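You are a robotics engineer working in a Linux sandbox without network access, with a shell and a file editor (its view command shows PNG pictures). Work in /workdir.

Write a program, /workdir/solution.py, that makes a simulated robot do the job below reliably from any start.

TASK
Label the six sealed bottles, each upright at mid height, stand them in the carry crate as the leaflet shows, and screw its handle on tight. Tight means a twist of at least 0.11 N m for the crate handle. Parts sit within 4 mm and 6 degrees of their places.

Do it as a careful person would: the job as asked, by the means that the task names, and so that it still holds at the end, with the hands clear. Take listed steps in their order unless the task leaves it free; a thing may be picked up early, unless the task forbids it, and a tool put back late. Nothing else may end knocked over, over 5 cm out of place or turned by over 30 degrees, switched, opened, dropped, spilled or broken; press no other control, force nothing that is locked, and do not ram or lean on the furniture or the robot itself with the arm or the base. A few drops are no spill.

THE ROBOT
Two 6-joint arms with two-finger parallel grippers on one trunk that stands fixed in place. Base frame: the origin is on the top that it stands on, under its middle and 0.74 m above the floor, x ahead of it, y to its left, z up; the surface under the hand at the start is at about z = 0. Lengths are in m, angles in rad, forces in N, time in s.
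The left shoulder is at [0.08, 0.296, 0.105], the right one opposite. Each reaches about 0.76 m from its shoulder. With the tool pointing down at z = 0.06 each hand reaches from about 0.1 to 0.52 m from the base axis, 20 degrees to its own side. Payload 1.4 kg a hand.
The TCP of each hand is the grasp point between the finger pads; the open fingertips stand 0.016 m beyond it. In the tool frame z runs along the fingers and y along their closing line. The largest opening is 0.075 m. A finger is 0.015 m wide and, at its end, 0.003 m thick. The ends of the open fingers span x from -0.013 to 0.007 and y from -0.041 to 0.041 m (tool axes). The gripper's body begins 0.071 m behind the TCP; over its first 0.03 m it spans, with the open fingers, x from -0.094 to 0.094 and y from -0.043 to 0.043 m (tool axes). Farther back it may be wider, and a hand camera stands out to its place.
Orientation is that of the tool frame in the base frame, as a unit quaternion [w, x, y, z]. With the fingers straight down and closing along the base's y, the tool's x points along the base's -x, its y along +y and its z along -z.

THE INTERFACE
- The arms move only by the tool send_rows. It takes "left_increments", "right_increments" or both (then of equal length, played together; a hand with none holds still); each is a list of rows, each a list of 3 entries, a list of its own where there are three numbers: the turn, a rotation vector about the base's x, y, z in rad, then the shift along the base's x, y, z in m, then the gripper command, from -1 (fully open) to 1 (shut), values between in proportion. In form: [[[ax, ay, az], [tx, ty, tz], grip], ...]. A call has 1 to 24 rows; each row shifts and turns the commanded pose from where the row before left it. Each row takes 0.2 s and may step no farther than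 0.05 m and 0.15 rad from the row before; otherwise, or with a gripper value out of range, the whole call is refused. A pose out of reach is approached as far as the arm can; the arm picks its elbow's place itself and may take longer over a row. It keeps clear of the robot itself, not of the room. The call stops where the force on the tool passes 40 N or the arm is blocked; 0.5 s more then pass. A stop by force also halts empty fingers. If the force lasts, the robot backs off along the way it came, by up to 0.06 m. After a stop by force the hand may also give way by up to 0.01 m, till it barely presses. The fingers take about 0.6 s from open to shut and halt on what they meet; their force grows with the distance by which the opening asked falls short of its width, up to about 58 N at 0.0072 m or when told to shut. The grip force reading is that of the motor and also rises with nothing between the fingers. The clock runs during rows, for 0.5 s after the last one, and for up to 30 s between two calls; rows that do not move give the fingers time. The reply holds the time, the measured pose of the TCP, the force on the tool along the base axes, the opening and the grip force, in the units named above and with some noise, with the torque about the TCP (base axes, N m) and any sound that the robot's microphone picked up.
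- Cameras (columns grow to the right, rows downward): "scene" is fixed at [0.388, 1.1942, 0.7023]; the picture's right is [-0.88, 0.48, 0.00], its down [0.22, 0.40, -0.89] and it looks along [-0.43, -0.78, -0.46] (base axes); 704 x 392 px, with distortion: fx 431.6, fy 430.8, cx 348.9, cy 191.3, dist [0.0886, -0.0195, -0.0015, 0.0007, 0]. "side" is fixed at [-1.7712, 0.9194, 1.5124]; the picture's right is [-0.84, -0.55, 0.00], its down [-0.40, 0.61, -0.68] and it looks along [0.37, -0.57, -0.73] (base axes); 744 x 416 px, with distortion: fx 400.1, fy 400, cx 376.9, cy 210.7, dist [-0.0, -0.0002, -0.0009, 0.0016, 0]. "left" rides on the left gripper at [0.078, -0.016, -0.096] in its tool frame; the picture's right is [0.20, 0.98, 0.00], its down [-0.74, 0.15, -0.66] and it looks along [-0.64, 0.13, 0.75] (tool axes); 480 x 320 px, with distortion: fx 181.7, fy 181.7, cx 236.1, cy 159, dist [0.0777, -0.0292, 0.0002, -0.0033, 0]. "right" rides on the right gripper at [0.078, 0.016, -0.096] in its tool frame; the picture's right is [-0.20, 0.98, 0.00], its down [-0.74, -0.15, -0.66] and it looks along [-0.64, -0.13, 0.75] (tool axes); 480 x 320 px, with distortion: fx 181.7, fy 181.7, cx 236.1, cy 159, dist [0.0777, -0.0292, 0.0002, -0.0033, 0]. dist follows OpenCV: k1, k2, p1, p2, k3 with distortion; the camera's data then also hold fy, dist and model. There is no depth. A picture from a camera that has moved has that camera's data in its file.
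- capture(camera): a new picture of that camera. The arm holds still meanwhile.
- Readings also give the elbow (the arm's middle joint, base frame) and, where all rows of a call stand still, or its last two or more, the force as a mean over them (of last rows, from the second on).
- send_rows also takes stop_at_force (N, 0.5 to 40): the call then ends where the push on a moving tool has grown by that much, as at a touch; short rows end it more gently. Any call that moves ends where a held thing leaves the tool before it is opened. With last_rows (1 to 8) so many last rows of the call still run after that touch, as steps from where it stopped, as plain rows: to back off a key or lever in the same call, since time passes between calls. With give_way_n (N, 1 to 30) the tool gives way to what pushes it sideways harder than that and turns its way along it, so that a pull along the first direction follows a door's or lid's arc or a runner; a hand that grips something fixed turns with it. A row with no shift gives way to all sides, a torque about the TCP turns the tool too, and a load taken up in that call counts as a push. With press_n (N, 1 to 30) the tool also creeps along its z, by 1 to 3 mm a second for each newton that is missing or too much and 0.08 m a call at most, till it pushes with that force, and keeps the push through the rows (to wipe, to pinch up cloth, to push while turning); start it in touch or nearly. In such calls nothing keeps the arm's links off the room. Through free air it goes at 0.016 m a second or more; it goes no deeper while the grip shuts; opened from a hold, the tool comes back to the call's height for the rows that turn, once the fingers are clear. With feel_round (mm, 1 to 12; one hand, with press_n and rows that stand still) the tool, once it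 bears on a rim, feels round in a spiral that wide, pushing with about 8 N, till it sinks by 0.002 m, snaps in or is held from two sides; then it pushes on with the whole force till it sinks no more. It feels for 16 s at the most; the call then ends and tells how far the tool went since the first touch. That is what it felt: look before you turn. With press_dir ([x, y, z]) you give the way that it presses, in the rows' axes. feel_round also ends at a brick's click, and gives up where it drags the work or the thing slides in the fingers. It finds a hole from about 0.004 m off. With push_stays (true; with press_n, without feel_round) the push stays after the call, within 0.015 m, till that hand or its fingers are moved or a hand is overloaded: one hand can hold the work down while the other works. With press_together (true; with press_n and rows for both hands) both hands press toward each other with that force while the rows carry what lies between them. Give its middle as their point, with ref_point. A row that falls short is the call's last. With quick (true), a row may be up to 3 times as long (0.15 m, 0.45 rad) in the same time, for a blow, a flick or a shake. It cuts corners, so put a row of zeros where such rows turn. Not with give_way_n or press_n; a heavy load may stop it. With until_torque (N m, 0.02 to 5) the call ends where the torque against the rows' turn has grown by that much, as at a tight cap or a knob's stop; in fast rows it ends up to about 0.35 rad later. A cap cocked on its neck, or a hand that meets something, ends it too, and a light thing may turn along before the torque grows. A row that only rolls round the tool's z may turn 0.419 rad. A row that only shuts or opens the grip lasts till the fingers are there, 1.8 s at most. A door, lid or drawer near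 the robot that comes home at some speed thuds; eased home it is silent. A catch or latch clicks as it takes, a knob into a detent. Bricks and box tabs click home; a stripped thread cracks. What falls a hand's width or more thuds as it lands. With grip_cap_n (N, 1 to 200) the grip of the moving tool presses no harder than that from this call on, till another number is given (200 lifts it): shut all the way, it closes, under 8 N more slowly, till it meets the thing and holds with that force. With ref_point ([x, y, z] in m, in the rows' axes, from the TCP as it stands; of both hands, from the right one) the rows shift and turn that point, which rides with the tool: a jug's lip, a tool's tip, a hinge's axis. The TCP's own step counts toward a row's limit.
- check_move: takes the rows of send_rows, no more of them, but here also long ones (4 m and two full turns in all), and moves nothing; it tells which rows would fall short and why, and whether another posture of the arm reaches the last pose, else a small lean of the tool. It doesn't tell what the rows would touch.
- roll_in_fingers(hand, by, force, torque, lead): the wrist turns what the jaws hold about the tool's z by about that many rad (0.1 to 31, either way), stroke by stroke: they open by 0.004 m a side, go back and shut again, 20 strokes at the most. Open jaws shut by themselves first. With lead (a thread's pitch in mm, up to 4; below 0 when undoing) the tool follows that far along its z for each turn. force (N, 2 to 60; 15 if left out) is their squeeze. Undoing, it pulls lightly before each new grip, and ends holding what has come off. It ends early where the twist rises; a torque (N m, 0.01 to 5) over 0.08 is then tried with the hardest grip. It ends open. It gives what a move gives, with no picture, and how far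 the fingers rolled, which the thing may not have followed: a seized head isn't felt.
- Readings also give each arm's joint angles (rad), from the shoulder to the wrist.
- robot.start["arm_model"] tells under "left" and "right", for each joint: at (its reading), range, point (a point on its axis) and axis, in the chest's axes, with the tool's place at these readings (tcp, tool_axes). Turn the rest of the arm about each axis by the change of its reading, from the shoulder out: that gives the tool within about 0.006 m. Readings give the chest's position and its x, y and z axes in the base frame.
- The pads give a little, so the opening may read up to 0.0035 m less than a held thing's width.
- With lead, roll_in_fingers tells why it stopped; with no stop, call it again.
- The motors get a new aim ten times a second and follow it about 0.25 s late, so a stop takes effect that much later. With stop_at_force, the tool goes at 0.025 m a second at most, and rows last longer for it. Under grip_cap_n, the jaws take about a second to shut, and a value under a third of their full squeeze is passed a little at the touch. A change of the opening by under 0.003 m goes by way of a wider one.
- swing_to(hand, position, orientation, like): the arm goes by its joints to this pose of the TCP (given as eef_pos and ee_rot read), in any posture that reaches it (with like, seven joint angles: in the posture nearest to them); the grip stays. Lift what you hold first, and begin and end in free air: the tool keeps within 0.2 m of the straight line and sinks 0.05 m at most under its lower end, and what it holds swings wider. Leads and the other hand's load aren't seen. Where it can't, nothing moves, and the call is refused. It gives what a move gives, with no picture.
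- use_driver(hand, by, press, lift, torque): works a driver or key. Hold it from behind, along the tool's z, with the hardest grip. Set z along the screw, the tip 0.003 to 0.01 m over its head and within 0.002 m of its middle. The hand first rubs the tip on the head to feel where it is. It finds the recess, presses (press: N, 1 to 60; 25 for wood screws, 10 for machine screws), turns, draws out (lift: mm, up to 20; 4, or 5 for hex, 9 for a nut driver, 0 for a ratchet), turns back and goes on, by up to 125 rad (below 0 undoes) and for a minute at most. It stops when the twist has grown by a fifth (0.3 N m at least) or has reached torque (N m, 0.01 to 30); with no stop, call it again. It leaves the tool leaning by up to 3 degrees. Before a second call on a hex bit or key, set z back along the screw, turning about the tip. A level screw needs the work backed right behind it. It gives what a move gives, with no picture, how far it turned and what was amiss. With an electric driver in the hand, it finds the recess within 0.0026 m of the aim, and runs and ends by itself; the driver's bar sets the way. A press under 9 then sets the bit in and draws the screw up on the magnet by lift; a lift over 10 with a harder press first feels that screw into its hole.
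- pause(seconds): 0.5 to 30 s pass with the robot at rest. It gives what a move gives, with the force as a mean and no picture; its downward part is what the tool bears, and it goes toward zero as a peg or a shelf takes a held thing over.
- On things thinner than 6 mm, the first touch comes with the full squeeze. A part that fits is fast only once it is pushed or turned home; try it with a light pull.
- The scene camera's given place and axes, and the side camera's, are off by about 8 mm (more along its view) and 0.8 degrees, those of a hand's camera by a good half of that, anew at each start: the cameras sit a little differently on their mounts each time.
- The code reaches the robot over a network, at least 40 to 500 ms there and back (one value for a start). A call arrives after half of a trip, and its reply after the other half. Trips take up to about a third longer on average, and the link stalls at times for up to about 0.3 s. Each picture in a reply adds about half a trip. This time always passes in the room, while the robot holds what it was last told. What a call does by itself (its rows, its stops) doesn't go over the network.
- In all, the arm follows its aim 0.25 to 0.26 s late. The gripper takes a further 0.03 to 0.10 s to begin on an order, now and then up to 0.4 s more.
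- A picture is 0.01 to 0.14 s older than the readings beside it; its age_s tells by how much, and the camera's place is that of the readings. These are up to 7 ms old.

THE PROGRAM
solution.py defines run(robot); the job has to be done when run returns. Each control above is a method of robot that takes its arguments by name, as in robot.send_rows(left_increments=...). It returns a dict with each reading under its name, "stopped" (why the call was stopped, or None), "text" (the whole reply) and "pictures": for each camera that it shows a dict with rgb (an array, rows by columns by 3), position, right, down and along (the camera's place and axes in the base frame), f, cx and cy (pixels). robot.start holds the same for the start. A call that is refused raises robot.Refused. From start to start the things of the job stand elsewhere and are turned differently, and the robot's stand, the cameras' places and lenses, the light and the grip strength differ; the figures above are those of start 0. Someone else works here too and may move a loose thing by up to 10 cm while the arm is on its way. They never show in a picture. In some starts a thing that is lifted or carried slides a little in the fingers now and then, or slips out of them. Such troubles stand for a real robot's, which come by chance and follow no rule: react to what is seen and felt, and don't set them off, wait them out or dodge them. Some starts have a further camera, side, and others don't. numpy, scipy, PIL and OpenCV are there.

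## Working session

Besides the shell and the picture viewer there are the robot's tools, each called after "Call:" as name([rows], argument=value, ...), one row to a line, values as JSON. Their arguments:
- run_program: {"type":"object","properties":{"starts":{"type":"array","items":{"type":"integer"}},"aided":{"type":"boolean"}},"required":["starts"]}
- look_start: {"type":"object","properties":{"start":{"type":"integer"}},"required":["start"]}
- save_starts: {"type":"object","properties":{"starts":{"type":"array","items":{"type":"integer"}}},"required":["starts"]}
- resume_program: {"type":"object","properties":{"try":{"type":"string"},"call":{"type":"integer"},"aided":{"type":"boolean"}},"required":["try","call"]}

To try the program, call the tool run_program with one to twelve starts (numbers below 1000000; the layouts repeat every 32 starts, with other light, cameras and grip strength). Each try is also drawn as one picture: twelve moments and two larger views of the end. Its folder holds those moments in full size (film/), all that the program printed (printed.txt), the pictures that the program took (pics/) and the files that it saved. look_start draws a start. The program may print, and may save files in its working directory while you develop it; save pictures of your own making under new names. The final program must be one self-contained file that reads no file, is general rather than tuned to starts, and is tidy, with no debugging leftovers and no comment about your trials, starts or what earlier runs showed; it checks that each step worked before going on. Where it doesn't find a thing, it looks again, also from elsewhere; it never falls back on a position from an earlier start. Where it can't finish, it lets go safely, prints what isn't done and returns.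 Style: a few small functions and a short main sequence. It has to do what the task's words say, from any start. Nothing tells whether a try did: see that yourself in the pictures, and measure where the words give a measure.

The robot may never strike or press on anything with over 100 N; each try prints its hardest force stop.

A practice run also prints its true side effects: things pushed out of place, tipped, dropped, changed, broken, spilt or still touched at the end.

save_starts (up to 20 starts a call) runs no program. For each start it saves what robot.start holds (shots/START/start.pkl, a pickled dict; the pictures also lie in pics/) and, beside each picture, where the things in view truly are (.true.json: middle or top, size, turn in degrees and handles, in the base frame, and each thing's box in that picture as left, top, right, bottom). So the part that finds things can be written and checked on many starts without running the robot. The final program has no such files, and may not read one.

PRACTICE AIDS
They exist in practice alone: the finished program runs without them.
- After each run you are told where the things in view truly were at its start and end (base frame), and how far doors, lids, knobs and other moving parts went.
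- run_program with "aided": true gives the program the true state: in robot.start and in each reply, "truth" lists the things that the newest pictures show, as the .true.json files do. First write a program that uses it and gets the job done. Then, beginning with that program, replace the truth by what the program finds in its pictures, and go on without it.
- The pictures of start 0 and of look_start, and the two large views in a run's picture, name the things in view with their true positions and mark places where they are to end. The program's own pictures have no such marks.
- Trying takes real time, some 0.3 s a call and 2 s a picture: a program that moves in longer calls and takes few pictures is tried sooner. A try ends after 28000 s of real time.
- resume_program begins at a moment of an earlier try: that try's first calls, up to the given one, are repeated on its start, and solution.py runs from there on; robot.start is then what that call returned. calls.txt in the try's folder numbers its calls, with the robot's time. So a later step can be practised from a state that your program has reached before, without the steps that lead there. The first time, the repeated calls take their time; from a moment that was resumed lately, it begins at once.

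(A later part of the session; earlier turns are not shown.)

```bash
cd /workdir; cat src/a_*.py src/b_*.py src/c_*.py
```

```text
"""Label six bottles, stand them in the carry crate and screw its handle on.

The left arm does the job and looks with its own camera. Poses are 4 x 4
matrices in the base frame; lengths are in m and angles in rad.
"""
from itertools import combinations, islice, product
from types import SimpleNamespace as Plan

import cv2
import numpy as np
from scipy.spatial.transform import Rotation

DEG = np.pi / 180
MM = 0.001


class Setback(Exception):
    """A step did not work; the table has to be looked at again."""


# ---------------------------------------------------------------- geometry

def turn(axis, angle):
    """Rotation about x, y or z (0, 1, 2) as a pose; angle may be an array."""
    j, k = (axis + 1) % 3, (axis + 2) % 3
    T = np.zeros(np.shape(angle) + (4, 4))
    T[..., axis, axis] = T[..., 3, 3] = 1
    T[..., j, j] = T[..., k, k] = np.cos(angle)
    T[..., k, j], T[..., j, k] = np.sin(angle), -np.sin(angle)
    return T


def shift(x=0.0, y=0.0, z=0.0):
    T = np.eye(4)
    T[:3, 3] = x, y, z
    return T


def twist(v):
    """Pose from a shift and a rotation vector."""
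    T = shift(*v[:3])
    T[:3, :3] = cv2.Rodrigues(np.array(v[3:6], float))[0]
    return T


def inv(T):
    return np.linalg.inv(T)


def apply(T, points):
    return np.asarray(points) @ T[:3, :3].T + T[:3, 3]


def unit(v):
    return v / (np.linalg.norm(v, axis=-1, keepdims=True) + 1e-12)


def wrap(angle):
    return (angle + np.pi) % (2 * np.pi) - np.pi


def heading(v):
    return np.arctan2(v[1], v[0])


def on_table(x, y, yaw=0.0):
    return shift(x, y) @ turn(2, yaw)


def about(point, T):
    """The move T with point as its origin."""
    return shift(*point) @ T @ shift(*-point)


def step_between(A, B):
    """Shift and rotation vector, along the base's axes, that take A to B."""
    return B[:3, 3] - A[:3, 3], Rotation.from_matrix(B[:3, :3] @ A[:3, :3].T).as_rotvec()


def least_squares(residuals, x, prior, sigma, scale, rounds=6):
    """One linearised, outlier-proof step of a fit that is tied to a prior."""
    r = residuals(x)
    J = np.array([(residuals(x + 1e-5 * e) - r) / 1e-5 for e in np.eye(len(x))]).T
    d, tie = np.zeros(len(x)), 1 / np.asarray(sigma) ** 2
    for _ in range(rounds):
        weighted = J.T / (1 + ((r + J @ d) / scale) ** 2)
        d = -np.linalg.solve(weighted @ J + np.diag(tie), weighted @ r + (x - prior) * tie)
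    return x + d, r + J @ d


# -------------------------------------------------------------- kinematics

SIDE = {"left": 1, "right": -1}
BASE = np.array([0.06, 0.3])
Q_LOW = np.array([-2.583, -1.536, 0.35, -1.536, 0.035, -2.059])
Q_HIGH = np.array([3.019, 2.059, 3.054, 1.536, 3.107, 2.059])
UPPER, FORE, CRANK, WRIST = 0.264, 0.245, 0.06, 0.074
TCP = shift(0.044, 0, 0.1663)


def link_frames(q, side=1):
    """Frames of upper arm, forearm, wrist and tool; q may hold many postures."""
    q = np.moveaxis(np.asarray(q, float), -1, 0)
    upper = shift(BASE[0], BASE[1] * side, 0.105) @ turn(2, -side * q[0]) @ shift(0.02) @ turn(1, q[1])
    fore = upper @ shift(z=UPPER) @ turn(1, q[2])
    wrist = fore @ shift(-CRANK, 0, FORE) @ turn(1, q[3])
    hand = wrist @ shift(z=WRIST) @ turn(0, -side * q[4]) @ turn(1, q[5]) @ turn(0, side * np.pi / 2)
    return upper, fore, wrist, hand @ TCP


def fk(q, side=1):
    return link_frames(q, side)[-1]


def ik(T, side=1):
    """Joint angles for a tool pose; NaN where the arm is too short."""
    centre = T[:3, 3] - T[:3, :3] @ TCP[:3, 3] - [BASE[0], BASE[1] * side, 0.105]
    M = turn(2, -heading(centre)) @ T @ turn(0, -side * np.pi / 2)
    lean = np.arctan2(-side * M[0, 1], -side * M[2, 1])
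    x = np.hypot(*centre[:2]) - 0.02 - WRIST * np.sin(lean)
    z = centre[2] - WRIST * np.cos(lean)
    fore = np.hypot(CRANK, FORE)
    c = (x * x + z * z - UPPER ** 2 - fore ** 2) / (2 * UPPER * fore)
    bend = np.arccos(c) if abs(c) <= 1 else np.nan
    q2 = np.arctan2(x, z) - np.arctan2(fore * np.sin(bend), UPPER + fore * c)
    q3 = bend + np.arctan2(CRANK, FORE)
    return np.array([-side * heading(centre), q2, q3, wrap(lean - q2 - q3),
                     np.arccos(np.clip(M[1, 1], -1, 1)), np.arctan2(-side * M[1, 0], side * M[1, 2])])


def joint_room(q):
    """Angle left to the nearest joint limit, below zero when out of reach. A stretched elbow needs far more of it."""
    return np.nan_to_num(np.minimum((q - Q_LOW) * [1, 1, 0.16, 1, 1, 1], Q_HIGH - q), nan=-1.0).min(-1)


def tool_pose(point, yaw, pitch=0.0, roll=0.0):
    """Fingers down, facing along yaw, then swung forward by pitch and rolled."""
    return shift(*point) @ turn(2, yaw) @ turn(1, np.pi - pitch) @ turn(2, roll)


def base_error(offsets):
    """Errors of the joint readings turn the tool, but hardly shift it where the readings were zeroed."""
    zeroed = ik(tool_pose([0.38, 0.3, 0.2], 0, 10 * DEG))
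    return shift(*(fk(zeroed) - fk(zeroed + offsets))[:3, 3] + [-0.002, 0, 0.003])


def facing(T):
    """The yaw of a tool pose."""
    return heading(T[:3, 1]) - np.pi / 2


def bearing(point):
    return heading(point[:2] - BASE)


def reach(point):
    return np.linalg.norm(point[:2] - BASE)


def polar(angle, radius, z):
    return np.array([*(BASE + radius * np.array([np.cos(angle), np.sin(angle)])), z])
# ------------------------------------------------------------------ shapes

def patch(x, y):
    """Points that fill a level rectangle given by its spans in mm."""
    return MM * np.array([[u, v, 0] for u in np.arange(x[0], x[1] + 1, 4) for v in np.arange(y[0], y[1] + 1, 4)])


def stroke(a, b, spacing=0.005):
    """Points along an edge, each followed by the edge's direction."""
    a, b = np.array(a, float), np.array(b, float)
    n = max(2, int(np.linalg.norm(b - a) / spacing))
    return np.c_[a + np.outer((np.arange(n) + 0.5) / n, b - a), np.tile(unit(b - a), (n, 1))]


def ring(radius, z, n=32):
    a = np.arange(n) * 2 * np.pi / n
    return np.c_[radius * np.cos(a), radius * np.sin(a), z + 0 * a, -np.sin(a), np.cos(a), 0 * a]


def carried(T, edges):
    return np.c_[apply(T, edges[:, :3]), edges[:, 3:] @ T[:3, :3].T]


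class Solid:
    """A box, or a cylinder round the z axis, given by its spans in mm."""

    def __init__(self, x, y, z, is_round=False):
        self.low, self.high = np.sort([x, y, z]).T * MM
        self.is_round = is_round
        corners = [np.where(c, self.high, self.low) for c in np.ndindex(2, 2, 2)]
        self.box = np.vstack([stroke(a, b) for a, b in combinations(corners, 2)
                              if (a != b).sum() == 1 and np.linalg.norm(a - b) > 0.005])

    def edges(self, eye):
        if not self.is_round:
            return self.box
        r, (z0, z1) = self.high[0], (self.low[2], self.high[2])
        spread = np.arccos(min(1, r / np.hypot(*eye[:2])))
        flanks = [r * np.array([np.cos(a), np.sin(a)]) for a in heading(eye) + np.array([spread, -spread])]
        return np.vstack([ring(r, z0), ring(r, z1)] + [stroke([*f, z0], [*f, z1], 0.004) for f in flanks])

    def core(self):
        """Points well inside the outline, from wherever it is seen."""
        steps = np.array(list(np.ndindex(5, 5, 5))) / 2 - 1
        return (self.high + self.low) / 2 + steps * (self.high - self.low) * (0.25 if self.is_round else 0.45)

    def hides(self, points, eye, grow):
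        d = eye - points + 1e-9
        a, b = (self.low - grow - points) / d, (self.high + grow - points) / d
        near, far = np.minimum(a, b).max(1), np.maximum(a, b).min(1)
        if self.is_round:
            p, d = points[:, :2], d[:, :2]
            t = -(p * d).sum(1) / (d * d).sum(1)
            inside = (self.high[0] + grow) ** 2 - ((p + t[:, None] * d) ** 2).sum(1)
            half = np.sqrt(np.maximum(inside, 0) / (d * d).sum(1))
            near, far = np.maximum(near, t - half), np.minimum(far, t + half)
        return np.minimum(far, 1) > np.maximum(near, 0)

    def distance(self, points):
        out = abs(points - (self.low + self.high) / 2) - (self.high - self.low) / 2
        if self.is_round:
            out = np.stack([np.hypot(points[..., 0], points[..., 1]) - self.high[0], out[..., 2]], -1)
        return np.linalg.norm(np.maximum(out, 0), axis=-1) + np.minimum(out.max(-1), 0)


def cylinder(radius, z):
    return Solid((-radius, radius), (-radius, radius), z, True)


def slab(x, y, z):
    return Solid((-x, x), (-y, y), z)


class Shape:
    """What a thing looks like (solids and further edges; none at the height soft) and the room it takes."""

    def __init__(self, solids, bulk=None, lines=(), soft=None):
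        self.solids, self.bulk, self.lines, self.soft = solids, bulk or solids, list(lines), soft
        self.middle = (np.min([s.low for s in self.bulk], 0) + np.max([s.high for s in self.bulk], 0)) / 2

    def edges(self, eye):
        edges = np.vstack([s.edges(eye) for s in self.solids] + self.lines)
        hidden = [s.hides(edges[:, :3], eye, -0.0001) for s in self.solids]
        return edges[~np.any(hidden + [edges[:, 2] == self.soft], 0)]


class Thing:
    def __init__(self, shape, pose, colour=None):
        self.shape, self.pose, self.colour = shape, pose, colour
        self.labelled = self.spin_known = self.confirmed = False

    @property
    def middle(self):
        return apply(self.pose, self.shape.middle)

    @property
    def upright(self):
        return self.pose[2, 2] > 0.7

    @property
    def place(self):
        return self.pose[:3, 3]

    def point(self, x=0.0, y=0.0, z=0.0):
        return apply(self.pose, [x, y, z])

    def distance(self, points):
        local = apply(inv(self.pose), points)
        return np.min([s.distance(local) for s in self.shape.bulk], 0)

    def hides(self, points, eye):
        back = inv(self.pose)
        return np.any([s.hides(apply(back, points), apply(back, eye), 0.002) for s in self.shape.bulk], 0)


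def label_edges():
    """A label is a shell round the y axis with the bottle's radius; its crown is the origin."""
    a = np.linspace(-0.76, 0.76, 12)
    arc = np.c_[0.0252 * np.sin(a), 0 * a, 0.0252 * (np.cos(a) - 1), np.cos(a), 0 * a, -np.sin(a)]
    half = np.vstack([carried(shift(y=-0.02), arc), stroke([0.0185, -0.02, -0.008], [0.0185, 0.02, -0.008], 0.003)])
    return np.vstack([half, carried(turn(2, np.pi), half)])


def vee_edges(x):
    return np.vstack([stroke([u, 0, 0.0067], [u, y, 0.0285]) for u in (x - 0.006, x + 0.006) for y in (-0.029, 0.029)])


SIGNS = (1, -1)
CAP_HEIGHT, FILLED, LABEL_HEIGHT, BAR = 0.149, 0.112, 0.076, 0.147
SLOTS = [shift(x, y, 0.046) for x in (-0.033, 0.033) for y in (-0.055, 0, 0.055)]
CELLS = [on_table(x, 0.035 * s, s * np.pi / 2) @ shift(z=0.003) for s in SIGNS for x in (-0.056, 0, 0.056)]
BOTTLE = Shape([cylinder(23.6, (2, 115)), cylinder(16.35, (137.4, 156.8))], [cylinder(25, (0, 128)), cylinder(17, (128, 157))],
               soft=115 * MM)
CLOSE_EDGES = np.vstack([stroke([0.0237, -0.009, 0.025], [0.0237, 0.009, 0.025], 0.0013),
                         ring(0.01635, 0.1374, 90), ring(0.01635, 0.1568, 90)])
LABEL = Shape([], [slab(19, 20, (-8, 0))], [label_edges()])
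RACK = Shape([slab(60, 88.5, (0, 8))] + [Solid((29 * s, 37 * s), (-81.5, 81.5), (8, 44.5)) for s in SIGNS])
CRADLE = Shape([slab(75, 36, (0, 6)), Solid((-74, -66), (-20, 20), (6, 35))]
               + [Solid((x - 6, x + 6), (29 * s, 33.6 * s), (6, 28.5)) for x in (-50.7, 35) for s in SIGNS],
               [slab(75, 36, (0, 6)), Solid((-74, -44), (-34, 34), (6, 35)), Solid((29, 41), (-34, 34), (6, 30))],
               [vee_edges(-0.0507), vee_edges(0.035)])
CRATE = Shape([slab(85, 64, (0, 3)), slab(83, 8, (3, 45)), cylinder(4, (45, 62))]
              + [Solid((82.5 * s, 86.3 * s), (-65.7, 65.7), (3, 45)) for s in SIGNS]
              + [Solid((-86.3, 86.3), (62 * s, 65.7 * s), (3, 45)) for s in SIGNS]
              + [Solid((27 * s, 29 * s), (-62, 62), (3, 45)) for s in SIGNS],
              [slab(86.3, 65.7, (0, 45)), cylinder(4, (45, 62))])
HANDLE = Shape([slab(29, 7.5, (138, 156)), cylinder(6.5, (0, 138))])
STAND = Shape([cylinder(30, (0, 9)), cylinder(18, (9, 40))])
# ------------------------------------------------------------------ camera

def camera_pose(right, down, along, position):
    U, _, V = np.linalg.svd(np.array([right, down, along], float).T)
    T = shift(*position)
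    T[:3, :3] = U @ V
    return T


MOUNT = camera_pose([0.2025, 0.9793, 0], [-0.7385, 0.1527, -0.6567], [-0.6431, 0.1331, 0.7542],
                    [0.078, -0.0162, -0.0966])
FINGER = np.array([[7.5, 22.3, -50], [7.1, 6.6, -11], [6.9, 2.2, 15],
                   [-6.8, 0, 15.8], [-19.6, 0, 0], [-45.1, 0, -37]]) * MM


def gripper_outline(gap):
    """Edges of the gripper against the background, in tool axes."""
    def part(a, b):
        return stroke(0.9 * a + 0.1 * b, 0.9 * b + 0.1 * a, 0.0025)
    near, far = (FINGER + [0, gap / 2, 0]) * [1, -1, 1], FINGER + [0, gap / 2, 0]
    edges = [part(np.array([0.6, -4, -68.8]) * MM, np.array([0.6, -26, -68.8]) * MM),
             part(far[0] + [-0.0006, 0, -0.018], far[0] + [-0.0006, 0, -0.005])]
    for a in (0, 1, 3, 4):
        edges += [part(far[a], far[a + 1]), part(near[a + 1], near[a])]
    return np.vstack(edges)


def gripper_parts(gap):
    """Corner points of convex pieces that together cover the gripper."""
    levels = [(-7, 7.5, 2.5, 16), (-28, 7.5, 7, -11), (-55, 8, 23, -50), (-85, 16, 25, -58), (-85, 16, 25, -90)]
    cuts = [np.array([[x, y + gap / 2 / MM, z] for x in (back, front) for y in (0, width)]) * MM
            for back, front, width, z in levels]
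    parts = [np.vstack(pair) * [1, s, 1] for pair in zip(cuts, cuts[1:]) for s in SIGNS]
    return parts + [np.array([[x, y, z] for x in (-40, 16) for y in (-45, 45) for z in (-60, -105)]) * MM]


def sample(image, pixels):
    """Image values at an array of pixel positions."""
    flat = pixels.reshape(-1, 2).astype(np.float32)
    padded = np.vstack([flat, np.zeros((-len(flat) % 256 + 256, 2), np.float32)]).reshape(-1, 256, 2)
    values = cv2.remap(image, padded, None, cv2.INTER_LINEAR, borderMode=cv2.BORDER_REPLICATE)
    return values.reshape(-1, *image.shape[2:])[:len(flat)].reshape(pixels.shape[:-1] + image.shape[2:])


class View:
    """A picture of the hand camera and where it was taken from."""

    def __init__(self, picture, gap, gain=1.0):
        self.rgb, self.gap = np.asarray(picture["rgb"]), gap
        self.balance(gain)
        self.focal = np.array([picture["f"], picture.get("fy", picture["f"])])
        self.centre = np.array([picture["cx"], picture["cy"]])
        self.dist = np.array(picture.get("dist", np.zeros(5)), float)
        self.q = ik(camera_pose(*(picture[k] for k in ("right", "down", "along", "position"))) @ inv(MOUNT))
        self.place(fk(self.q), MOUNT)

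    def balance(self, gain):
        self.smooth = cv2.GaussianBlur((self.rgb * gain).astype(np.float32), (0, 0), 0.6)
        self.hues = hue_maps(self.smooth)

    def place(self, tool, mount):
        """Put the camera where the calibration says and mask out the gripper."""
        self.tool, self.pose = tool, tool @ mount
        self.eye, self.back = self.pose[:3, 3], inv(self.pose)
        mask = np.zeros(self.rgb.shape[:2], np.uint8)
        for part in gripper_parts(self.gap):
            cv2.fillConvexPoly(mask, cv2.convexHull(self.pixels(apply(inv(mount), part)).round().astype(np.int32)), 1)
        mask[[0, -1]] = mask[:, [0, -1]] = 1
        self.clear = 1 - cv2.dilate(mask, np.ones((5, 5))).astype(np.float32)

    def pixels(self, points):
        """Pixels of points given in the camera's axes."""
        xy = points[..., :2] / np.maximum(points[..., 2:], 1e-4)
        xy = xy / np.maximum(1, np.linalg.norm(xy, axis=-1, keepdims=True) / 1.8)
        k1, k2, p1, p2, k3 = self.dist
        r2 = (xy ** 2).sum(-1, keepdims=True)
        skew = 2 * xy.prod(-1, keepdims=True) * [p1, p2] + (r2 + 2 * xy ** 2) * [p2, p1]
        return (xy * (1 + r2 * (k1 + r2 * (k2 + r2 * k3))) + skew) * self.focal + self.centre

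    def project(self, points):
        return self.pixels(apply(self.back, points))

    def rays(self, pixels):
        """Directions of pixels in the camera's axes."""
        K = np.vstack([np.c_[np.diag(self.focal), self.centre], [0, 0, 1]])
        xy = cv2.undistortPoints(np.array(pixels, float).reshape(-1, 1, 2), K, self.dist)[:, 0]
        return unit(np.c_[xy, np.ones(len(xy))])

    def shows(self, points, others=()):
        seen = sample(self.clear, self.project(points)) > 0.9
        for other in others:
            seen &= ~other.hides(points, self.eye)
        return seen

    def normals(self, edges):
        at = self.project(edges[:, :3])
        along = unit(self.project(edges[:, :3] + 1e-4 * edges[:, 3:]) - at)
        return at, along[:, ::-1] * [-1, 1]

    def match(self, edges, span, image=None, least=6.0):
        """The strongest picture edge within span pixels of each model point: place, normal, found."""
        at, normal = self.normals(edges)
        s = np.arange(-span - 1, span + 1.01, 0.5)
        across = at[:, None] + s[:, None] * normal[:, None]
        along = (normal[:, ::-1] * [1, -1])[:, None]
        values = sum(sample(self.smooth if image is None else image, across + k * along) for k in (-1, 0, 1)) / 3
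        rise, s = values[:, 2:] - values[:, :-2], s[1:-1]
        strength = np.linalg.norm(rise, axis=2) if rise.ndim == 3 else rise
        k = np.clip(np.argmax(strength * (1 - 0.5 * (s / span) ** 2), 1), 1, len(s) - 2)
        a, b, c = (strength[np.arange(len(k)), k + j] for j in (-1, 0, 1))
        offset = s[k] + 0.5 * np.clip((a - c) / (2 * (a - 2 * b + c) - 1e-9), -1, 1)
        return at + offset[:, None] * normal, normal, (b > least) & (b >= a) & (b >= c)


# ------------------------------------------------------------- calibration

JOINT_SPREAD = np.array([0.3, 0.3, 1.5, 1.5, 1.5, 2]) * DEG
TABLE_COLOUR = np.array([122, 144, 162])


def white_balance(views):
    """Find the gains that give the table's top its own colour, and put them on the views."""
    gain = TABLE_COLOUR / np.median(np.vstack([view.rgb[view.hues["table"] * view.clear > 0] for view in views]), 0)
    for view in views:
        view.balance(gain)
    return gain


def find_mount(views):
    """Where the camera really sits, from the gripper's outline in the median picture."""
    view = views[0]
    median = np.median([v.smooth.mean(2) for v in views], 0).astype(np.float32)
    outline = gripper_outline(view.gap)
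    world = carried(view.pose @ inv(MOUNT), outline)
    normal = view.normals(world)[1]
    moves = (np.array(list(np.ndindex(21, 21, 21))) - 10) * 0.0016
    at = view.pixels(apply(inv(MOUNT), outline[:, :3] - moves[:, None]))
    contrast = np.log((sample(median, at + 2 * normal) + 10) / (sample(median, at - 2 * normal) + 10))
    x = np.r_[moves[np.clip(contrast, -0.5, 0.5).mean(1).argmax()], 0, 0, 0]

    def mount(x):
        return shift(*(MOUNT[:3, 3] + x[:3])) @ twist(np.r_[0, 0, 0, x[3:]]) @ shift(*-MOUNT[:3, 3]) @ MOUNT

    for span in (5, 3, 2, 2):
        at, normal, ok = view.match(carried(view.pose @ inv(mount(x)), outline), span, median, 3)
        x, _ = least_squares(lambda x: ((view.pixels(apply(inv(mount(x)), outline[:, :3])) - at) * normal).sum(1)[ok],
                             x, 0 * x, [0.008] * 3 + [0.01] * 3, span * 0.3)
    return mount(x)


def features(view):
    """Rays, descriptors and blueness of a view's features, with extra ones on the faint table top."""
    mask = cv2.erode(view.clear.astype(np.uint8), np.ones((9, 9)))
    colour = cv2.GaussianBlur(view.smooth, (0, 0), 1.5)
    blue = (colour[..., 2] > 1.12 * colour[..., 0]) & (colour[..., 2] > 60) & (colour[..., 2] < 235)
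    blue = cv2.erode(blue.astype(np.uint8), np.ones((7, 7))) & mask
    grey = cv2.cvtColor(view.rgb, cv2.COLOR_RGB2GRAY)
    points = cv2.SIFT_create(contrastThreshold=0.02).detect(grey, mask - blue)
    points += cv2.SIFT_create(contrastThreshold=0.003).detect(grey, blue)
    points, codes = cv2.SIFT_create().compute(grey, points)
    if len(points) < 3:
        return None
    at = np.array([p.pt for p in points])
    return view.rays(at), codes, sample(blue, at)


def feature_matches(views):
    """Rows of (view, other view, ray, other ray, on the table) for features that two views share."""
    found, rows = [features(view) for view in views], []
    for i, j in combinations(range(len(views)), 2):
        if found[i] and found[j] and views[i].pose[:3, 2] @ views[j].pose[:3, 2] > 0:
            (rays, codes, blue), (rays2, codes2, blue2) = found[i], found[j]
            rows += [[i, j, *rays[a.queryIdx], *rays2[a.trainIdx], blue[a.queryIdx] & blue2[a.trainIdx]]
                     for a, b in cv2.BFMatcher().knnMatch(codes, codes2, k=2) if a.distance < 0.75 * b.distance]
    return np.array(rows)[::len(rows) // 3000 + 1]


def calibrate(views):
    """Find the camera's mount and the errors of the joint readings; place the views."""
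    mount = find_mount(views)
    for view in views:
        view.place(view.tool, mount)
    rows, q = feature_matches(views), np.array([v.q for v in views])

    def tools(x):
        return base_error(x[:6]) @ fk(q + x[:6] + x[6:].reshape(-1, 6))

    def misses(x):
        first, second = (tools(x) @ mount)[rows[:, :2].T.astype(int)]
        a = np.einsum("nij,nj->ni", first[:, :3, :3], rows[:, 2:5])
        b = np.einsum("nij,nj->ni", second[:, :3, :3], rows[:, 5:8])
        base = second[:, :3, 3] - first[:, :3, 3]
        ta, tb = np.cross(base, a), np.cross(base, b)
        skew = (a * tb).sum(1) / np.sqrt((ta ** 2 + tb ** 2).sum(1) + 1e-12)
        landed = unit(a * (first[:, 2, 3] / np.maximum(-a[:, 2], 0.05))[:, None] - base)
        slide = ((landed - b) * unit(np.cross(tb, b))).sum(1)
        return views[0].focal[0] * np.r_[skew, slide[rows[:, 8] > 0]]

    x = np.zeros(6 + q.size)
    for scale in (6, 4, 2.5, 1.5, 0.8, 0.5):
        x, _ = least_squares(misses, x, 0 * x, np.r_[JOINT_SPREAD, np.full(q.size, 0.003)], scale)
    for view, tool in zip(views, tools(x)):
        view.place(tool, mount)
    return x[:6], mount


# ---------------------------------------------------------------- edge fit

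def model_edges(view, parts, pose, others):
    """The edges of parts, given as (shape, place in the model), that a view shows; in the model's axes."""
    placed, shown = [Thing(shape, pose @ T) for shape, T in parts], []
    for thing, (shape, T) in zip(placed, parts):
        edges = carried(T, shape.edges(apply(inv(thing.pose), view.eye)))
        shown.append(edges[view.shows(apply(pose, edges[:, :3]), [*others, *(t for t in placed if t is not thing)])])
    return np.vstack(shown)


def fit_edges(views, parts, pose_of, x, sigma, spans, others=()):
    """Move a model onto the pictures' edges; pose_of turns the unknowns x into its pose.

    Gives that pose and the share of the edges in view that are there.
    """
    hits = 0.0
    for span in spans:
        pose = pose_of(x)
        shown = [(view, model_edges(view, parts, pose, others)) for view in views]
        found = [(view, edges[:, :3], *view.match(carried(pose, edges), span)) for view, edges in shown if len(edges)]
        if not found:
            break
        ok = np.concatenate([f[-1] for f in found])

        def misses(x):
            T = pose_of(x)
            return np.concatenate([((v.project(apply(T, p)) - at) * n).sum(1) for v, p, at, n, _ in found])[ok]

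        x, r = least_squares(misses, x, 0 * x, sigma, max(0.4, span * 0.2))
        hits = (abs(r) < 0.8).sum() / (len(ok) + 10)
    return pose_of(x), hits


def edge_support(view, parts, poses, others):
    """For each of some similar poses, how strong the picture's edges are along those of a model."""
    middle = poses[len(poses) // 2]
    edges = model_edges(view, parts, middle, others)
    if not len(edges):
        return np.zeros(len(poses))
    edges = edges[::len(edges) // 150 + 1]
    at = view.project(edges[:, :3] @ np.swapaxes(poses[:, :3, :3], 1, 2) + poses[:, None, :3, 3])
    normal = view.normals(carried(middle, edges))[1]
    rise = np.linalg.norm(sample(view.smooth, at + 1.5 * normal) - sample(view.smooth, at - 1.5 * normal), axis=2)
    return (sample(view.clear, at) * rise / (rise + 30)).mean(1)


def lattice(*spans):
    """All combinations of values, each given as (first, last, step)."""
    return np.array(list(product(*(np.arange(a, b + step / 2, step) for a, b, step in spans))))
```

```bash
cd /workdir; cat src/d_*.py src/e_*.py
```

```text
# ------------------------------------------------------------------ search

HUES = ("white", "dark", "wood", "red", "amber", "green", "table")
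CELL = 0.004
GRID = np.array([-0.2, -0.4]) + CELL * np.stack(np.meshgrid(np.arange(240), np.arange(340)), -1)
ABOVE = np.array([0, 1e-6, 5.0])
HALF_TURN, FULL_TURN = np.arange(0, 180, 5) * DEG, np.arange(0, 360, 6) * DEG


def hue_maps(image):
    """Per pixel, how much it has of each of the HUES."""
    h, s, v = np.moveaxis(cv2.cvtColor(image, cv2.COLOR_RGB2HSV), -1, 0)
    table = (abs(h - 208) < 20) & (s > 0.14) & (v > 75)
    maps = [(s < 0.13) & (v > 115),
            np.clip((150 - v) / 85, 0, 1) * (s < 0.35) * ~table,
            (abs(h - 29) < 11) & (abs(s - 0.4) < 0.2) & (v > 70),
            (abs(h - 184) > 166) & (s > 0.42) & (v > 70),
            (0.6 * (abs(h - 46) < 22) * np.clip((s - 0.1) / 0.15, 0, 1) + 0.4 * (abs(h - 48) < 15) * (s > 0.42)) * (v > 55),
            (abs(h - 120) < 35) * np.clip((s - 0.12) / 0.16, 0, 1) * (v > 35),
            table]
    return {name: m.astype(np.float32) for name, m in zip(HUES, maps)}


def share(view, hue, points, others=()):
    """How much of what a view shows of some points has a hue."""
    seen = sample(view.hues[hue], view.project(points))[view.shows(points, others)]
    return seen.sum() / (len(seen) + 3)


class Overhead:
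    """What the views agree on in level planes, as maps seen from above."""

    def __init__(self, views):
        self.views, self.levels = views, {}

    def level(self, z):
        """Mean over the views of each hue, and of the edges as doubled angles."""
        if z not in self.levels:
            total, count = 0, 0.7
            points = np.dstack([GRID + CELL / 2, np.full(GRID.shape[:2], z)])[::2, ::2]
            for view in self.views:
                at = cv2.resize(view.project(points).astype(np.float32), None, fx=2, fy=2)
                flat, clear, *colours = (cv2.remap(image, at, None, cv2.INTER_LINEAR)
                                         for image in (view.smooth, view.clear, *view.hues.values()))
                edge = ((cv2.Sobel(flat, -1, 1, 0) + 1j * cv2.Sobel(flat, -1, 0, 1)) ** 2).mean(2)
                edge /= abs(edge) + 4000
                total, count = total + (clear > 0.9) * np.array(colours + [edge.real, edge.imag]), count + (clear > 0.9)
            self.levels[z] = dict(zip(HUES + ("cos", "sin"), (total / count).astype(np.float32)))
        return self.levels[z]

    def spread(self, layer, z, points, weights=1.0):
        """Map of the weighted mean of a layer over points that are placed at each cell."""
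        cells = (points[:, :2] / CELL).round().astype(int)
        half = abs(cells).max() + 1
        kernel = np.zeros((2 * half + 1,) * 2, np.float32)
        np.add.at(kernel, (cells[:, 1] + half, cells[:, 0] + half), weights / len(points))
        return cv2.filter2D(self.level(z)[layer], -1, kernel, borderType=cv2.BORDER_CONSTANT)

    def hue(self, name, z, x=(0, 0), y=(0, 0), yaw=0.0):
        """Map of how much of a rectangle has a hue."""
        return np.clip(self.spread(name, z, apply(turn(2, yaw), patch(x, y))), 0, 1)

    def filled(self, name, z, *rectangle):
        """The same, but the bare table showing there counts heavily against it."""
        return self.hue(name, z, *rectangle) * (1 - self.hue("table", z, *rectangle)) ** 3

    def outline(self, edges, z, yaw):
        """Map of how well a model's level edges near the height z fit."""
        edges = carried(turn(2, yaw), edges[(abs(edges[:, 2] - z) < 0.0075) & (abs(edges[:, 5]) < 0.7)])
        doubled = -unit(edges[:, 3:5]).dot([1, 1j]) ** 2
        return np.maximum(self.spread("cos", z, edges, doubled.real) + self.spread("sin", z, edges, doubled.imag), 0)


def peaks(top, score_at, yaws, count, near=None, far=0.67):
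    """The best poses of a score map over all yaws: on the table, and no two close together."""
    maps = np.array([score_at(yaw) for yaw in yaws])
    best, found = maps.max(0) * np.minimum(top.hue("table", 0.006, (-100, 100), (-100, 100)), 0.15), []
    best *= np.linalg.norm(GRID - BASE, axis=2) < far
    if near is not None:
        best *= np.linalg.norm(GRID - near[:2], axis=2) < 0.16
    for _ in range(count):
        i, j = np.unravel_index(best.argmax(), best.shape)
        found.append(on_table(*GRID[i, j], yaws[maps[:, i, j].argmax()]))
        best[np.linalg.norm(GRID - GRID[i, j], axis=2) < 0.035] = -1
    return found


def crate_guesses(top, near=None):
    edges = CRATE.edges(ABOVE)
    return peaks(top, lambda yaw: top.outline(edges, 0.045, yaw) * (0.2 + top.hue("white", 0.03, (-80, 80), (-60, 60), yaw)),
                 HALF_TURN, 2, near)


def rack_guesses(top, near=None):
    edges = RACK.edges(ABOVE)
    edges = edges[(abs(edges[:, 0]) > 0.055) | (abs(edges[:, 1]) > 0.085)]
    return peaks(top, lambda yaw: top.outline(edges, 0.006, yaw)
                 * (0.05 + top.hue("dark", 0.006, (-56, 56), (-84, 84), yaw))
                 * (1 - 0.6 * top.hue("table", 0.006, (-56, 56), (-84, 84), yaw))
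                 * (1 - top.hue("white", 0.045, (-4, 4), (-72, 72), yaw)) ** 2
                 * np.prod([0.1 + top.hue("white", 0.045, x, (-72, 72), yaw) for x in ((-45, -21), (21, 45))], 0),
                 HALF_TURN, 3, near)


def cradle_guesses(top, near=None):
    edges = CRADLE.edges(ABOVE)
    return peaks(top, lambda yaw: (top.outline(edges, 0.006, yaw) + top.outline(edges, 0.03, yaw))
                 * top.hue("wood", 0.006, (-70, 70), (-32, 32), yaw), FULL_TURN, 2, near)


def handle_guesses(top, near=None):
    shaft = top.hue("red", 0.06) * top.hue("red", 0.09) * (0.2 + top.hue("wood", 0.03, (-8, 8), (-8, 8)))
    return peaks(top, lambda yaw: shaft * top.hue("red", 0.152, (-26, 26), (-4, 4), yaw), HALF_TURN, 2, near)


def standing_guesses(top, colour):
    body = sum(top.filled(colour, z, (-8, 8), (-8, 8)) for z in (0.03, 0.06, 0.09)) / 3
    return peaks(top, lambda _: body * (0.1 + top.filled("dark", 0.148, (-8, 8), (-8, 8))), [0.0], 12)


def lying_at(spot, yaw):
    """The pose of a bottle that lies with its middle over a spot and its cap toward yaw."""
    return on_table(*spot[:2], yaw) @ shift(-0.0785, 0, 0.026) @ turn(1, np.pi / 2)


def lying_guesses(top, colour):
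    found = peaks(top, lambda yaw: top.filled(colour, 0.03, (-68, 28), (-16, 16), yaw)
                  * top.filled("dark", 0.03, (60, 76), (-8, 8), yaw), FULL_TURN[::2], 4, far=0.55)
    return [lying_at(pose[:3, 3], heading(pose[:3, 0])) for pose in found]


def unhidden(view, things):
    """Mask of the pixels that show neither the gripper nor one of the bottles."""
    mask = view.clear.copy()
    for bottle in things:
        for rings in ([ring(0.026, 0), ring(0.026, 0.12), ring(0.016, 0.135)], [ring(0.018, 0.135), ring(0.018, 0.158)]):
            points = apply(view.back @ bottle.pose, np.vstack(rings)[:, :3])
            if points[:, 2].min() > 0.01:
                cv2.fillConvexPoly(mask, cv2.convexHull(view.pixels(points).round().astype(np.int32)), 0)
    return mask


def bottle_evidence(views, masks, colour, poses):
    """For each pose, how well a bottle there accounts for the colours in the masks, from -1 to 1.

    A cap's top may shine, so its side that faces the camera is looked at as well.
    """
    body = MM * np.array([[[0, y, z] for z in range(15, 106, 15) for y in (-17, 0, 17)]])
    cap = MM * np.array([[[x, y, z] for y in (-11, 0, 11)] for x, z in ((12, 145), (0, 150))])
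    total, count, up = np.zeros((2, len(poses))), np.full((2, len(poses)), 0.7), poses[:, :3, 2]
    for view, mask in zip(views, masks):
        aside = np.cross(up, unit(view.eye - poses[:, :3, 3] - 0.06 * up))
        axes = np.stack([np.cross(unit(aside), up), unit(aside), up], 1)
        for k, (points, hue, weight) in enumerate([(body, colour, (aside ** 2).sum(1)), (cap, "dark", 1.0)]):
            at = view.project(poses[:, None, None, :3, 3] + points @ axes[:, None])
            free = sample(mask, at).min(1)
            fit = (1.5 * sample(view.hues[hue], at) - 0.5 - 1.5 * sample(view.hues["table"], at)).max(1)
            total[k] += weight * (free * fit).mean(1)
            count[k] += weight * free.mean(1)
    return (total / count).min(0) * 0.3 + [0.4, 0.3] @ (total / count)


def best_nearby(views, masks, bottle):
    """The bottle moved to where the colours speak for it most, and how much they do."""
    lying = not bottle.upright
    moves = (np.array(list(np.ndindex(5, 5, 3 if lying else 1))) - [2, 2, lying]) * [0.004, 0.004, 0.08]
    poses = np.array([about(bottle.middle, on_table(*m)) @ bottle.pose for m in moves])
    scores = bottle_evidence(views, masks, bottle.colour, poses) - 0.1 * lying
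    return scores.max(), Thing(BOTTLE, poses[scores.argmax()], bottle.colour)


def find_bottles(top, known):
    """Bottles besides the known ones, up to three of a colour, standing or lying; each explains its pixels away."""
    found = list(known)
    options = [Thing(BOTTLE, pose, colour) for colour in ("amber", "green")
               for pose in standing_guesses(top, colour) + lying_guesses(top, colour)]
    while True:
        masks = [unhidden(view, found) for view in top.views]
        options = [b for b in options if sum(f.colour == b.colour for f in found) < 3
                   and all(f.distance(apply(b.pose, np.outer(np.arange(0.02, 0.15, 0.01), [0, 0, 1]))).min() > 0.01 for f in found)]
        rated = sorted((best_nearby(top.views, masks, b) for b in options), key=lambda pair: -pair[0])
        if not rated or rated[0][0] < 0.15:
            return found[len(known):]
        found.append(rated[0][1])
        options = [b for score, b in rated if score > -0.4]
# ---------------------------------------------------------------- planning

ARM_BALLS = [np.array([[0, 0, z, 42] for z in (60, 120, 180, 250)]) * MM,
             np.array([[0, 0, 0, 45]] + [[-60, 0, z, 34] for z in (20, 70, 120, 170, 220)]) * MM,
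             np.array([[0, 0, 0, 40], [-55, 0, 74, 40], [0, 0, 74, 37]]) * MM]
PALM_BALLS = np.array([[-44, 0, -100, 33], [-44, 0, -135, 33], [86, -17, -104, 18]]
                      + [[x, y, -78, 17] for x in (-80, -55, -30, -5) for y in (-32, 0, 32)]
                      + [[x, -12, -115, 11] for x in (0, 20, 40, 60)]) * MM
FINGER_BALLS = np.array([[4, 2, 14, 2], [-6, 2, 12, 2], [3, 3, 4, 3], [-11, 3, 2, 3], [2, 4, -9, 4], [-19, 4, -9, 4],
                         [0, 7, -24, 7], [-30, 6, -24, 6], [-2, 10, -40, 10], [-25, 10, -40, 10], [-48, 8, -42, 8],
                         [-4, 13, -56, 13], [-35, 13, -58, 13], [-75, 12, -60, 12]]) * MM
LOAD_BALLS = {BOTTLE: np.vstack([[[0, 0, z, 26] for z in (26, 45, 65, 85, 103)], np.c_[ring(19, 6, 8)[:, :3], [7] * 8]]) * MM,
              HANDLE: np.array([[0, 0, z, 8] for z in range(6, 140, 16)] + [[22, 0, 147, 10], [-22, 0, 147, 10]]) * MM,
              LABEL: np.array([[0, -16, -4, 6], [0, 16, -4, 6]]) * MM}
TRUNK = Thing(Shape([cylinder(54, (0, 45)), cylinder(40, (45, 110)), Solid((-160, 24), (-28, 28), (110, 900))]), np.eye(4))
PEDESTAL = Thing(Shape([cylinder(55, (0, 150)), slab(38, 102, (0, 6))]), shift(*BASE))
SKYLINE = 0.18
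HIGHWAY = ik(tool_pose(polar(0, 0.28, 0.34), 0, 42 * DEG))
SPARE = 0.06
AMPLE = 0.014


def hand_balls(gap, load=None):
    """Balls (x, y, z, radius in tool axes) that cover the hand and what it holds."""
    balls = [PALM_BALLS] + [(FINGER_BALLS + [0, gap / 2, 0, 0]) * [1, s, 1, 1] for s in SIGNS]
    if load is not None:
        balls.append(np.c_[apply(load.pose, LOAD_BALLS[load.shape][:, :3]), LOAD_BALLS[load.shape][:, 3]])
    return np.vstack(balls)


def clearances(arm, postures, balls, things):
    """Per posture, the room round arm and hand, and the hand's height over the table."""
    sets = ARM_BALLS + [balls]
    centres = [s[:, :3] @ np.swapaxes(T[:, :3, :3], 1, 2) + T[:, None, :3, 3]
               for s, T in zip(sets, arm.frames(postures))]
    points, radii = np.concatenate(centres, 1), np.vstack(sets)[:, 3]
    hand, low, high = centres[-1], points.min((0, 1)) - 0.16, points.max((0, 1)) + 0.16
    room = [(t.distance(points) - radii).min(1) for t in [TRUNK] + things
            if t is TRUNK or ((low < t.place) & (t.place < high))[:2].all()]
    room.append((PEDESTAL.distance(hand) - balls[:, 3]).min(1))
    room.append((np.linalg.norm(hand[:, :, None] - centres[0][:, None], axis=3) - balls[:, 3:] - 0.036).min((1, 2)))
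    return np.min(room, 0), (hand[..., 2] - balls[:, 3]).min(1)


def between(a, b, step=0.04):
    return np.linspace(a, b, int(abs(b - a).max() / step) + 2)


def straight(A, B, step=0.01):
    """Poses along a straight move from A to B, without A."""
    move, swing = step_between(A, B)
    n = int(max(np.linalg.norm(move) / step, np.linalg.norm(swing) / (10 * step))) + 1
    return [about(A[:3, 3], twist(t * np.r_[move, swing])) @ A for t in np.arange(1, n + 1) / n]


def leant(T, angle, point=None):
    """A pose swung about a point, so that whatever hangs down moves away from the arm's base."""
    point = T[:3, 3] if point is None else point
    return about(point, turn(2, bearing(point)) @ turn(1, -angle) @ turn(2, -bearing(point))) @ T


def room_for(arm, legs, things):
    """The least room round legs of (poses, opening, load); below zero if one is out of reach."""
    if not all(arm.reaches(*poses) for poses, _, _ in legs):
        return -1.0
    return min(clearances(arm, [arm.joints(T) for T in poses], hand_balls(gap, load), things)[0].min()
               for poses, gap, load in legs)


def choose(arm, plans, things, least=0.004):
    """The first plan with ample room, else the roomiest that has the least room, else None."""
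    best = None
    for plan in plans:
        plan.room = min(room_for(arm, plan.legs, things), AMPLE)
        if plan.room > least:
            best, least = plan, plan.room
            if least == AMPLE:
                break
    return best


def way_up(arm, start, is_free):
    """Postures from start to the height at which the arm can swing round; a random tree finds the gaps."""
    rng, paths = np.random.default_rng(0), [[start]]
    for attempt in range(500):
        path = paths[-1]
        top = HIGHWAY - arm.offsets + [min(path[-1][0], 70 * DEG), 0, 0, 0, 0, 0]
        if is_free(path[-1], top):
            return path + [top]
        paths.sort(key=lambda path: arm.tool(path[-1])[2, 3])
        for _ in range(4):
            path = paths[int(len(paths) * rng.random() ** 0.5)] if attempt > 20 else [start]
            T = shift(*rng.normal(0, 0.025, 2), rng.uniform(0, 0.05)) @ arm.tool(path[-1])
            T = about(T[:3, 3], turn(2, rng.normal(0, 0.15))) @ T
            vias = (arm.joints(leant(T, angle)) for angle in np.arange(rng.uniform(-0.1, 0.15), 0.4, 0.04))
            via = next((q for q in vias if joint_room(q) > SPARE), None)
            if via is not None and is_free(path[-1], via):
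                paths.append(path + [via])
                break
    return None


def route(arm, goal, things):
    """Joint waypoints to a goal that keep clear, and high over the table where they can."""
    start, load = arm.aim, arm.load
    ends, balls = np.array([start, goal]), hand_balls(arm.gap, load)
    hangs = load is not None and load.shape is BOTTLE and load.pose[2, 2] < -0.4
    end_room = np.min(clearances(arm, ends, balls, things), 0)

    def is_free(a, b, floor=0.0):
        postures = between(a, b)
        room, height = clearances(arm, postures, balls, things)
        wanted = np.minimum(margin, (end_room - 0.002 + 0.04 * abs(postures[:, None] - ends).max(2)).min(1))
        upright = not hangs or (arm.tool(postures) @ load.pose)[:, 2, 2].min() > 0.68
        return upright and (np.minimum(room, height) >= wanted).all() and height.min() > floor

    for margin in (0.022, 0.013, 0.006):
        if is_free(start, goal, SKYLINE * (np.linalg.norm(step_between(*fk(ends))[0]) > 0.12)):
            return [goal]
        out, back = way_up(arm, start, is_free), way_up(arm, goal, is_free)
        if out and back:
            path, short = out + back[::-1], [0]
            while short[-1] < len(path) - 1:
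                here = short[-1]
                short.append(next(k for k in range(len(path) - 1, here, -1) if k == here + 1 or is_free(
                    path[here], path[k], SKYLINE * (here < len(out) <= k))))
            return [path[k] for k in short[1:]]
    raise Setback("no free way")


# --------------------------------------------------------------------- arm

OPEN = 0.075
SHIVER = np.array([12, 28, -30, 22, 18, 16]) * 0.001


class Arm:
    """One arm. Postures are joint readings; poses are true ones once offsets and base hold its errors."""

    def __init__(self, robot, hand):
        self.robot, self.hand, self.side = robot, hand, SIDE[hand]
        self.offsets, self.base, self.mount, self.gain, self.load = np.zeros(6), np.eye(4), MOUNT, 1.0, None
        self.read(robot.start)
        self.aim, self.jaws = self.q, 1 - 2 * min(self.gap, OPEN) / OPEN

    def read(self, reply):
        w, x, y, z = reply[self.hand + "_ee_rot"]
        T = shift(*reply[self.hand + "_eef_pos"]) @ twist(np.r_[0, 0, 0, Rotation.from_quat([x, y, z, w]).as_rotvec()])
        self.q, self.gap = ik(T, self.side), reply[self.hand + "_finger_gap"]
        self.grip_force = reply[self.hand + "_gripper_force"]

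    def frames(self, postures):
        return [self.base @ T for T in link_frames(postures + self.offsets, self.side)]

    def tool(self, postures):
        return self.frames(postures)[-1]

    @property
    def pose(self):
        return self.tool(self.q)

    @property
    def target(self):
        return self.tool(self.aim)

    def joints(self, T):
        return ik(inv(self.base) @ T, self.side) - self.offsets

    def reaches(self, *poses):
        return all(joint_room(self.joints(T)) > SPARE for T in poses)

    def eased(self, T, point=None, most=30 * DEG):
        """The pose, leant outward as little as the joints demand."""
        leaning = (leant(T, angle, point) for angle in np.arange(0, most + 1e-6, 2 * DEG))
        return next((P for P in leaning if joint_room(self.joints(P)) > 1.3 * SPARE), leant(T, most, point))

    def play(self, postures, **options):
        """Send one row per posture. Gives the reason if the robot stopped short."""
        postures = np.array(postures)
        if joint_room(postures).min() < min(0.005, joint_room(self.aim)):
            raise Setback("out of reach")
        for k in range(0, len(postures), 24):
            part = np.vstack([self.aim, postures[k:k + 24]])
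            poses = fk(part, self.side)
            rows = [[swing.tolist(), move.tolist(), self.jaws] for move, swing in map(step_between, poses, poses[1:])]
            try:
                reply = self.robot.send_rows(**{self.hand + "_increments": rows}, **options)
            except self.robot.Refused as refusal:
                raise Setback(f"a move was refused: {refusal}")
            self.read(reply)
            self.aim = part[-1]
            if reply["stopped"] or "out of reach" in reply["text"]:
                self.aim = self.q
                return reply["stopped"] or "out of reach"
        return None

    def spaced(self, waypoints, step=0.04):
        """Postures along joint waypoints, close enough together for one row each."""
        postures, a = [], self.aim
        for b in waypoints:
            poses = fk(np.linspace(a, b, 9), self.side)
            size = max(max(np.linalg.norm(move) / step, np.linalg.norm(swing) / min(0.135, 8 * step))
                       for move, swing in map(step_between, poses, poses[1:]))
            postures += list(np.linspace(a, b, int(8 * size) + 2)[1:])
            a = b
        return postures

    def follow(self, waypoints, step=0.04):
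        stopped = self.play(self.spaced(waypoints, step))
        if stopped:
            raise Setback(stopped)

    def glide(self, *poses, step=0.02):
        """Move in straight lines through poses."""
        legs = zip((self.target,) + poses, poses)
        self.follow([self.joints(T) for A, B in legs for T in straight(A, B, step)], 1.3 * step)

    def creep(self, T):
        """Glide to a pose close by, then take up the lag that friction leaves."""
        self.glide(T, step=0.005)
        self.play([self.aim + np.clip(self.aim - self.q, -0.02, 0.02)] * 2)

    def travel(self, T, things):
        if joint_room(self.joints(T)) < 0.01:
            raise Setback("out of reach")
        self.follow(route(self, self.joints(T), things))

    def settle(self, T, within=0.0012, tries=3):
        """Come to rest exactly at a nearby pose; a dying shiver undoes the joints' friction."""
        q = self.joints(T)
        for _ in range(tries):
            lead = [self.joints(P) for P in straight(self.target, T, 0.015)]
            stopped = self.play(lead + [q + SHIVER * (1 - k / 10) * (-1) ** k for k in range(11)])
            if stopped:
                raise Setback(stopped)
            miss = np.linalg.norm(step_between(self.pose, T)[0])
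            if miss > 0.025:
                raise Setback("something is in the way")
            self.aim = self.q
            if miss < within and abs(self.q - q).max() < 0.01:
                break

    def open(self, gap):
        self.jaws, self.load = 1 - 2 * min(gap / OPEN, 1), None
        self.play([self.aim] * 2)

    def squeeze(self, force):
        self.jaws = 1.0
        self.play([self.aim], grip_cap_n=force)

    def take(self, load, width, force, way, step=0.008):
        """Shut the fingers, check that they hold something of that width, and lift it along a way."""
        load.way, load.gap, load.first = [self.target, *way], self.gap, load.pose
        self.squeeze(force)
        self.play([self.aim] * 3)
        if abs(self.gap - width) > 0.004:
            raise Setback("the grip missed")
        self.load, load.width = load, self.gap
        self.glide(*way, step=step)

    def look(self):
        view = View(self.robot.capture(camera=self.hand)["pictures"][self.hand], self.gap, self.gain)
        view.place(self.tool(view.q), self.mount)
        return view

    def rise(self, height):
        """Lift the hand straight up, leaning it outward as the arm's joints demand."""
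        T = self.target
        frame = shift(*T[:3, 3]) @ turn(2, heading(T[:2, 3] - BASE * [1, self.side]))
        self.follow([self.joints(shift(z=t * (height - T[2, 3])) @ frame @ turn(1, -t * 32 * DEG) @ inv(frame) @ T)
                     for t in np.arange(1, 7) / 6])
```

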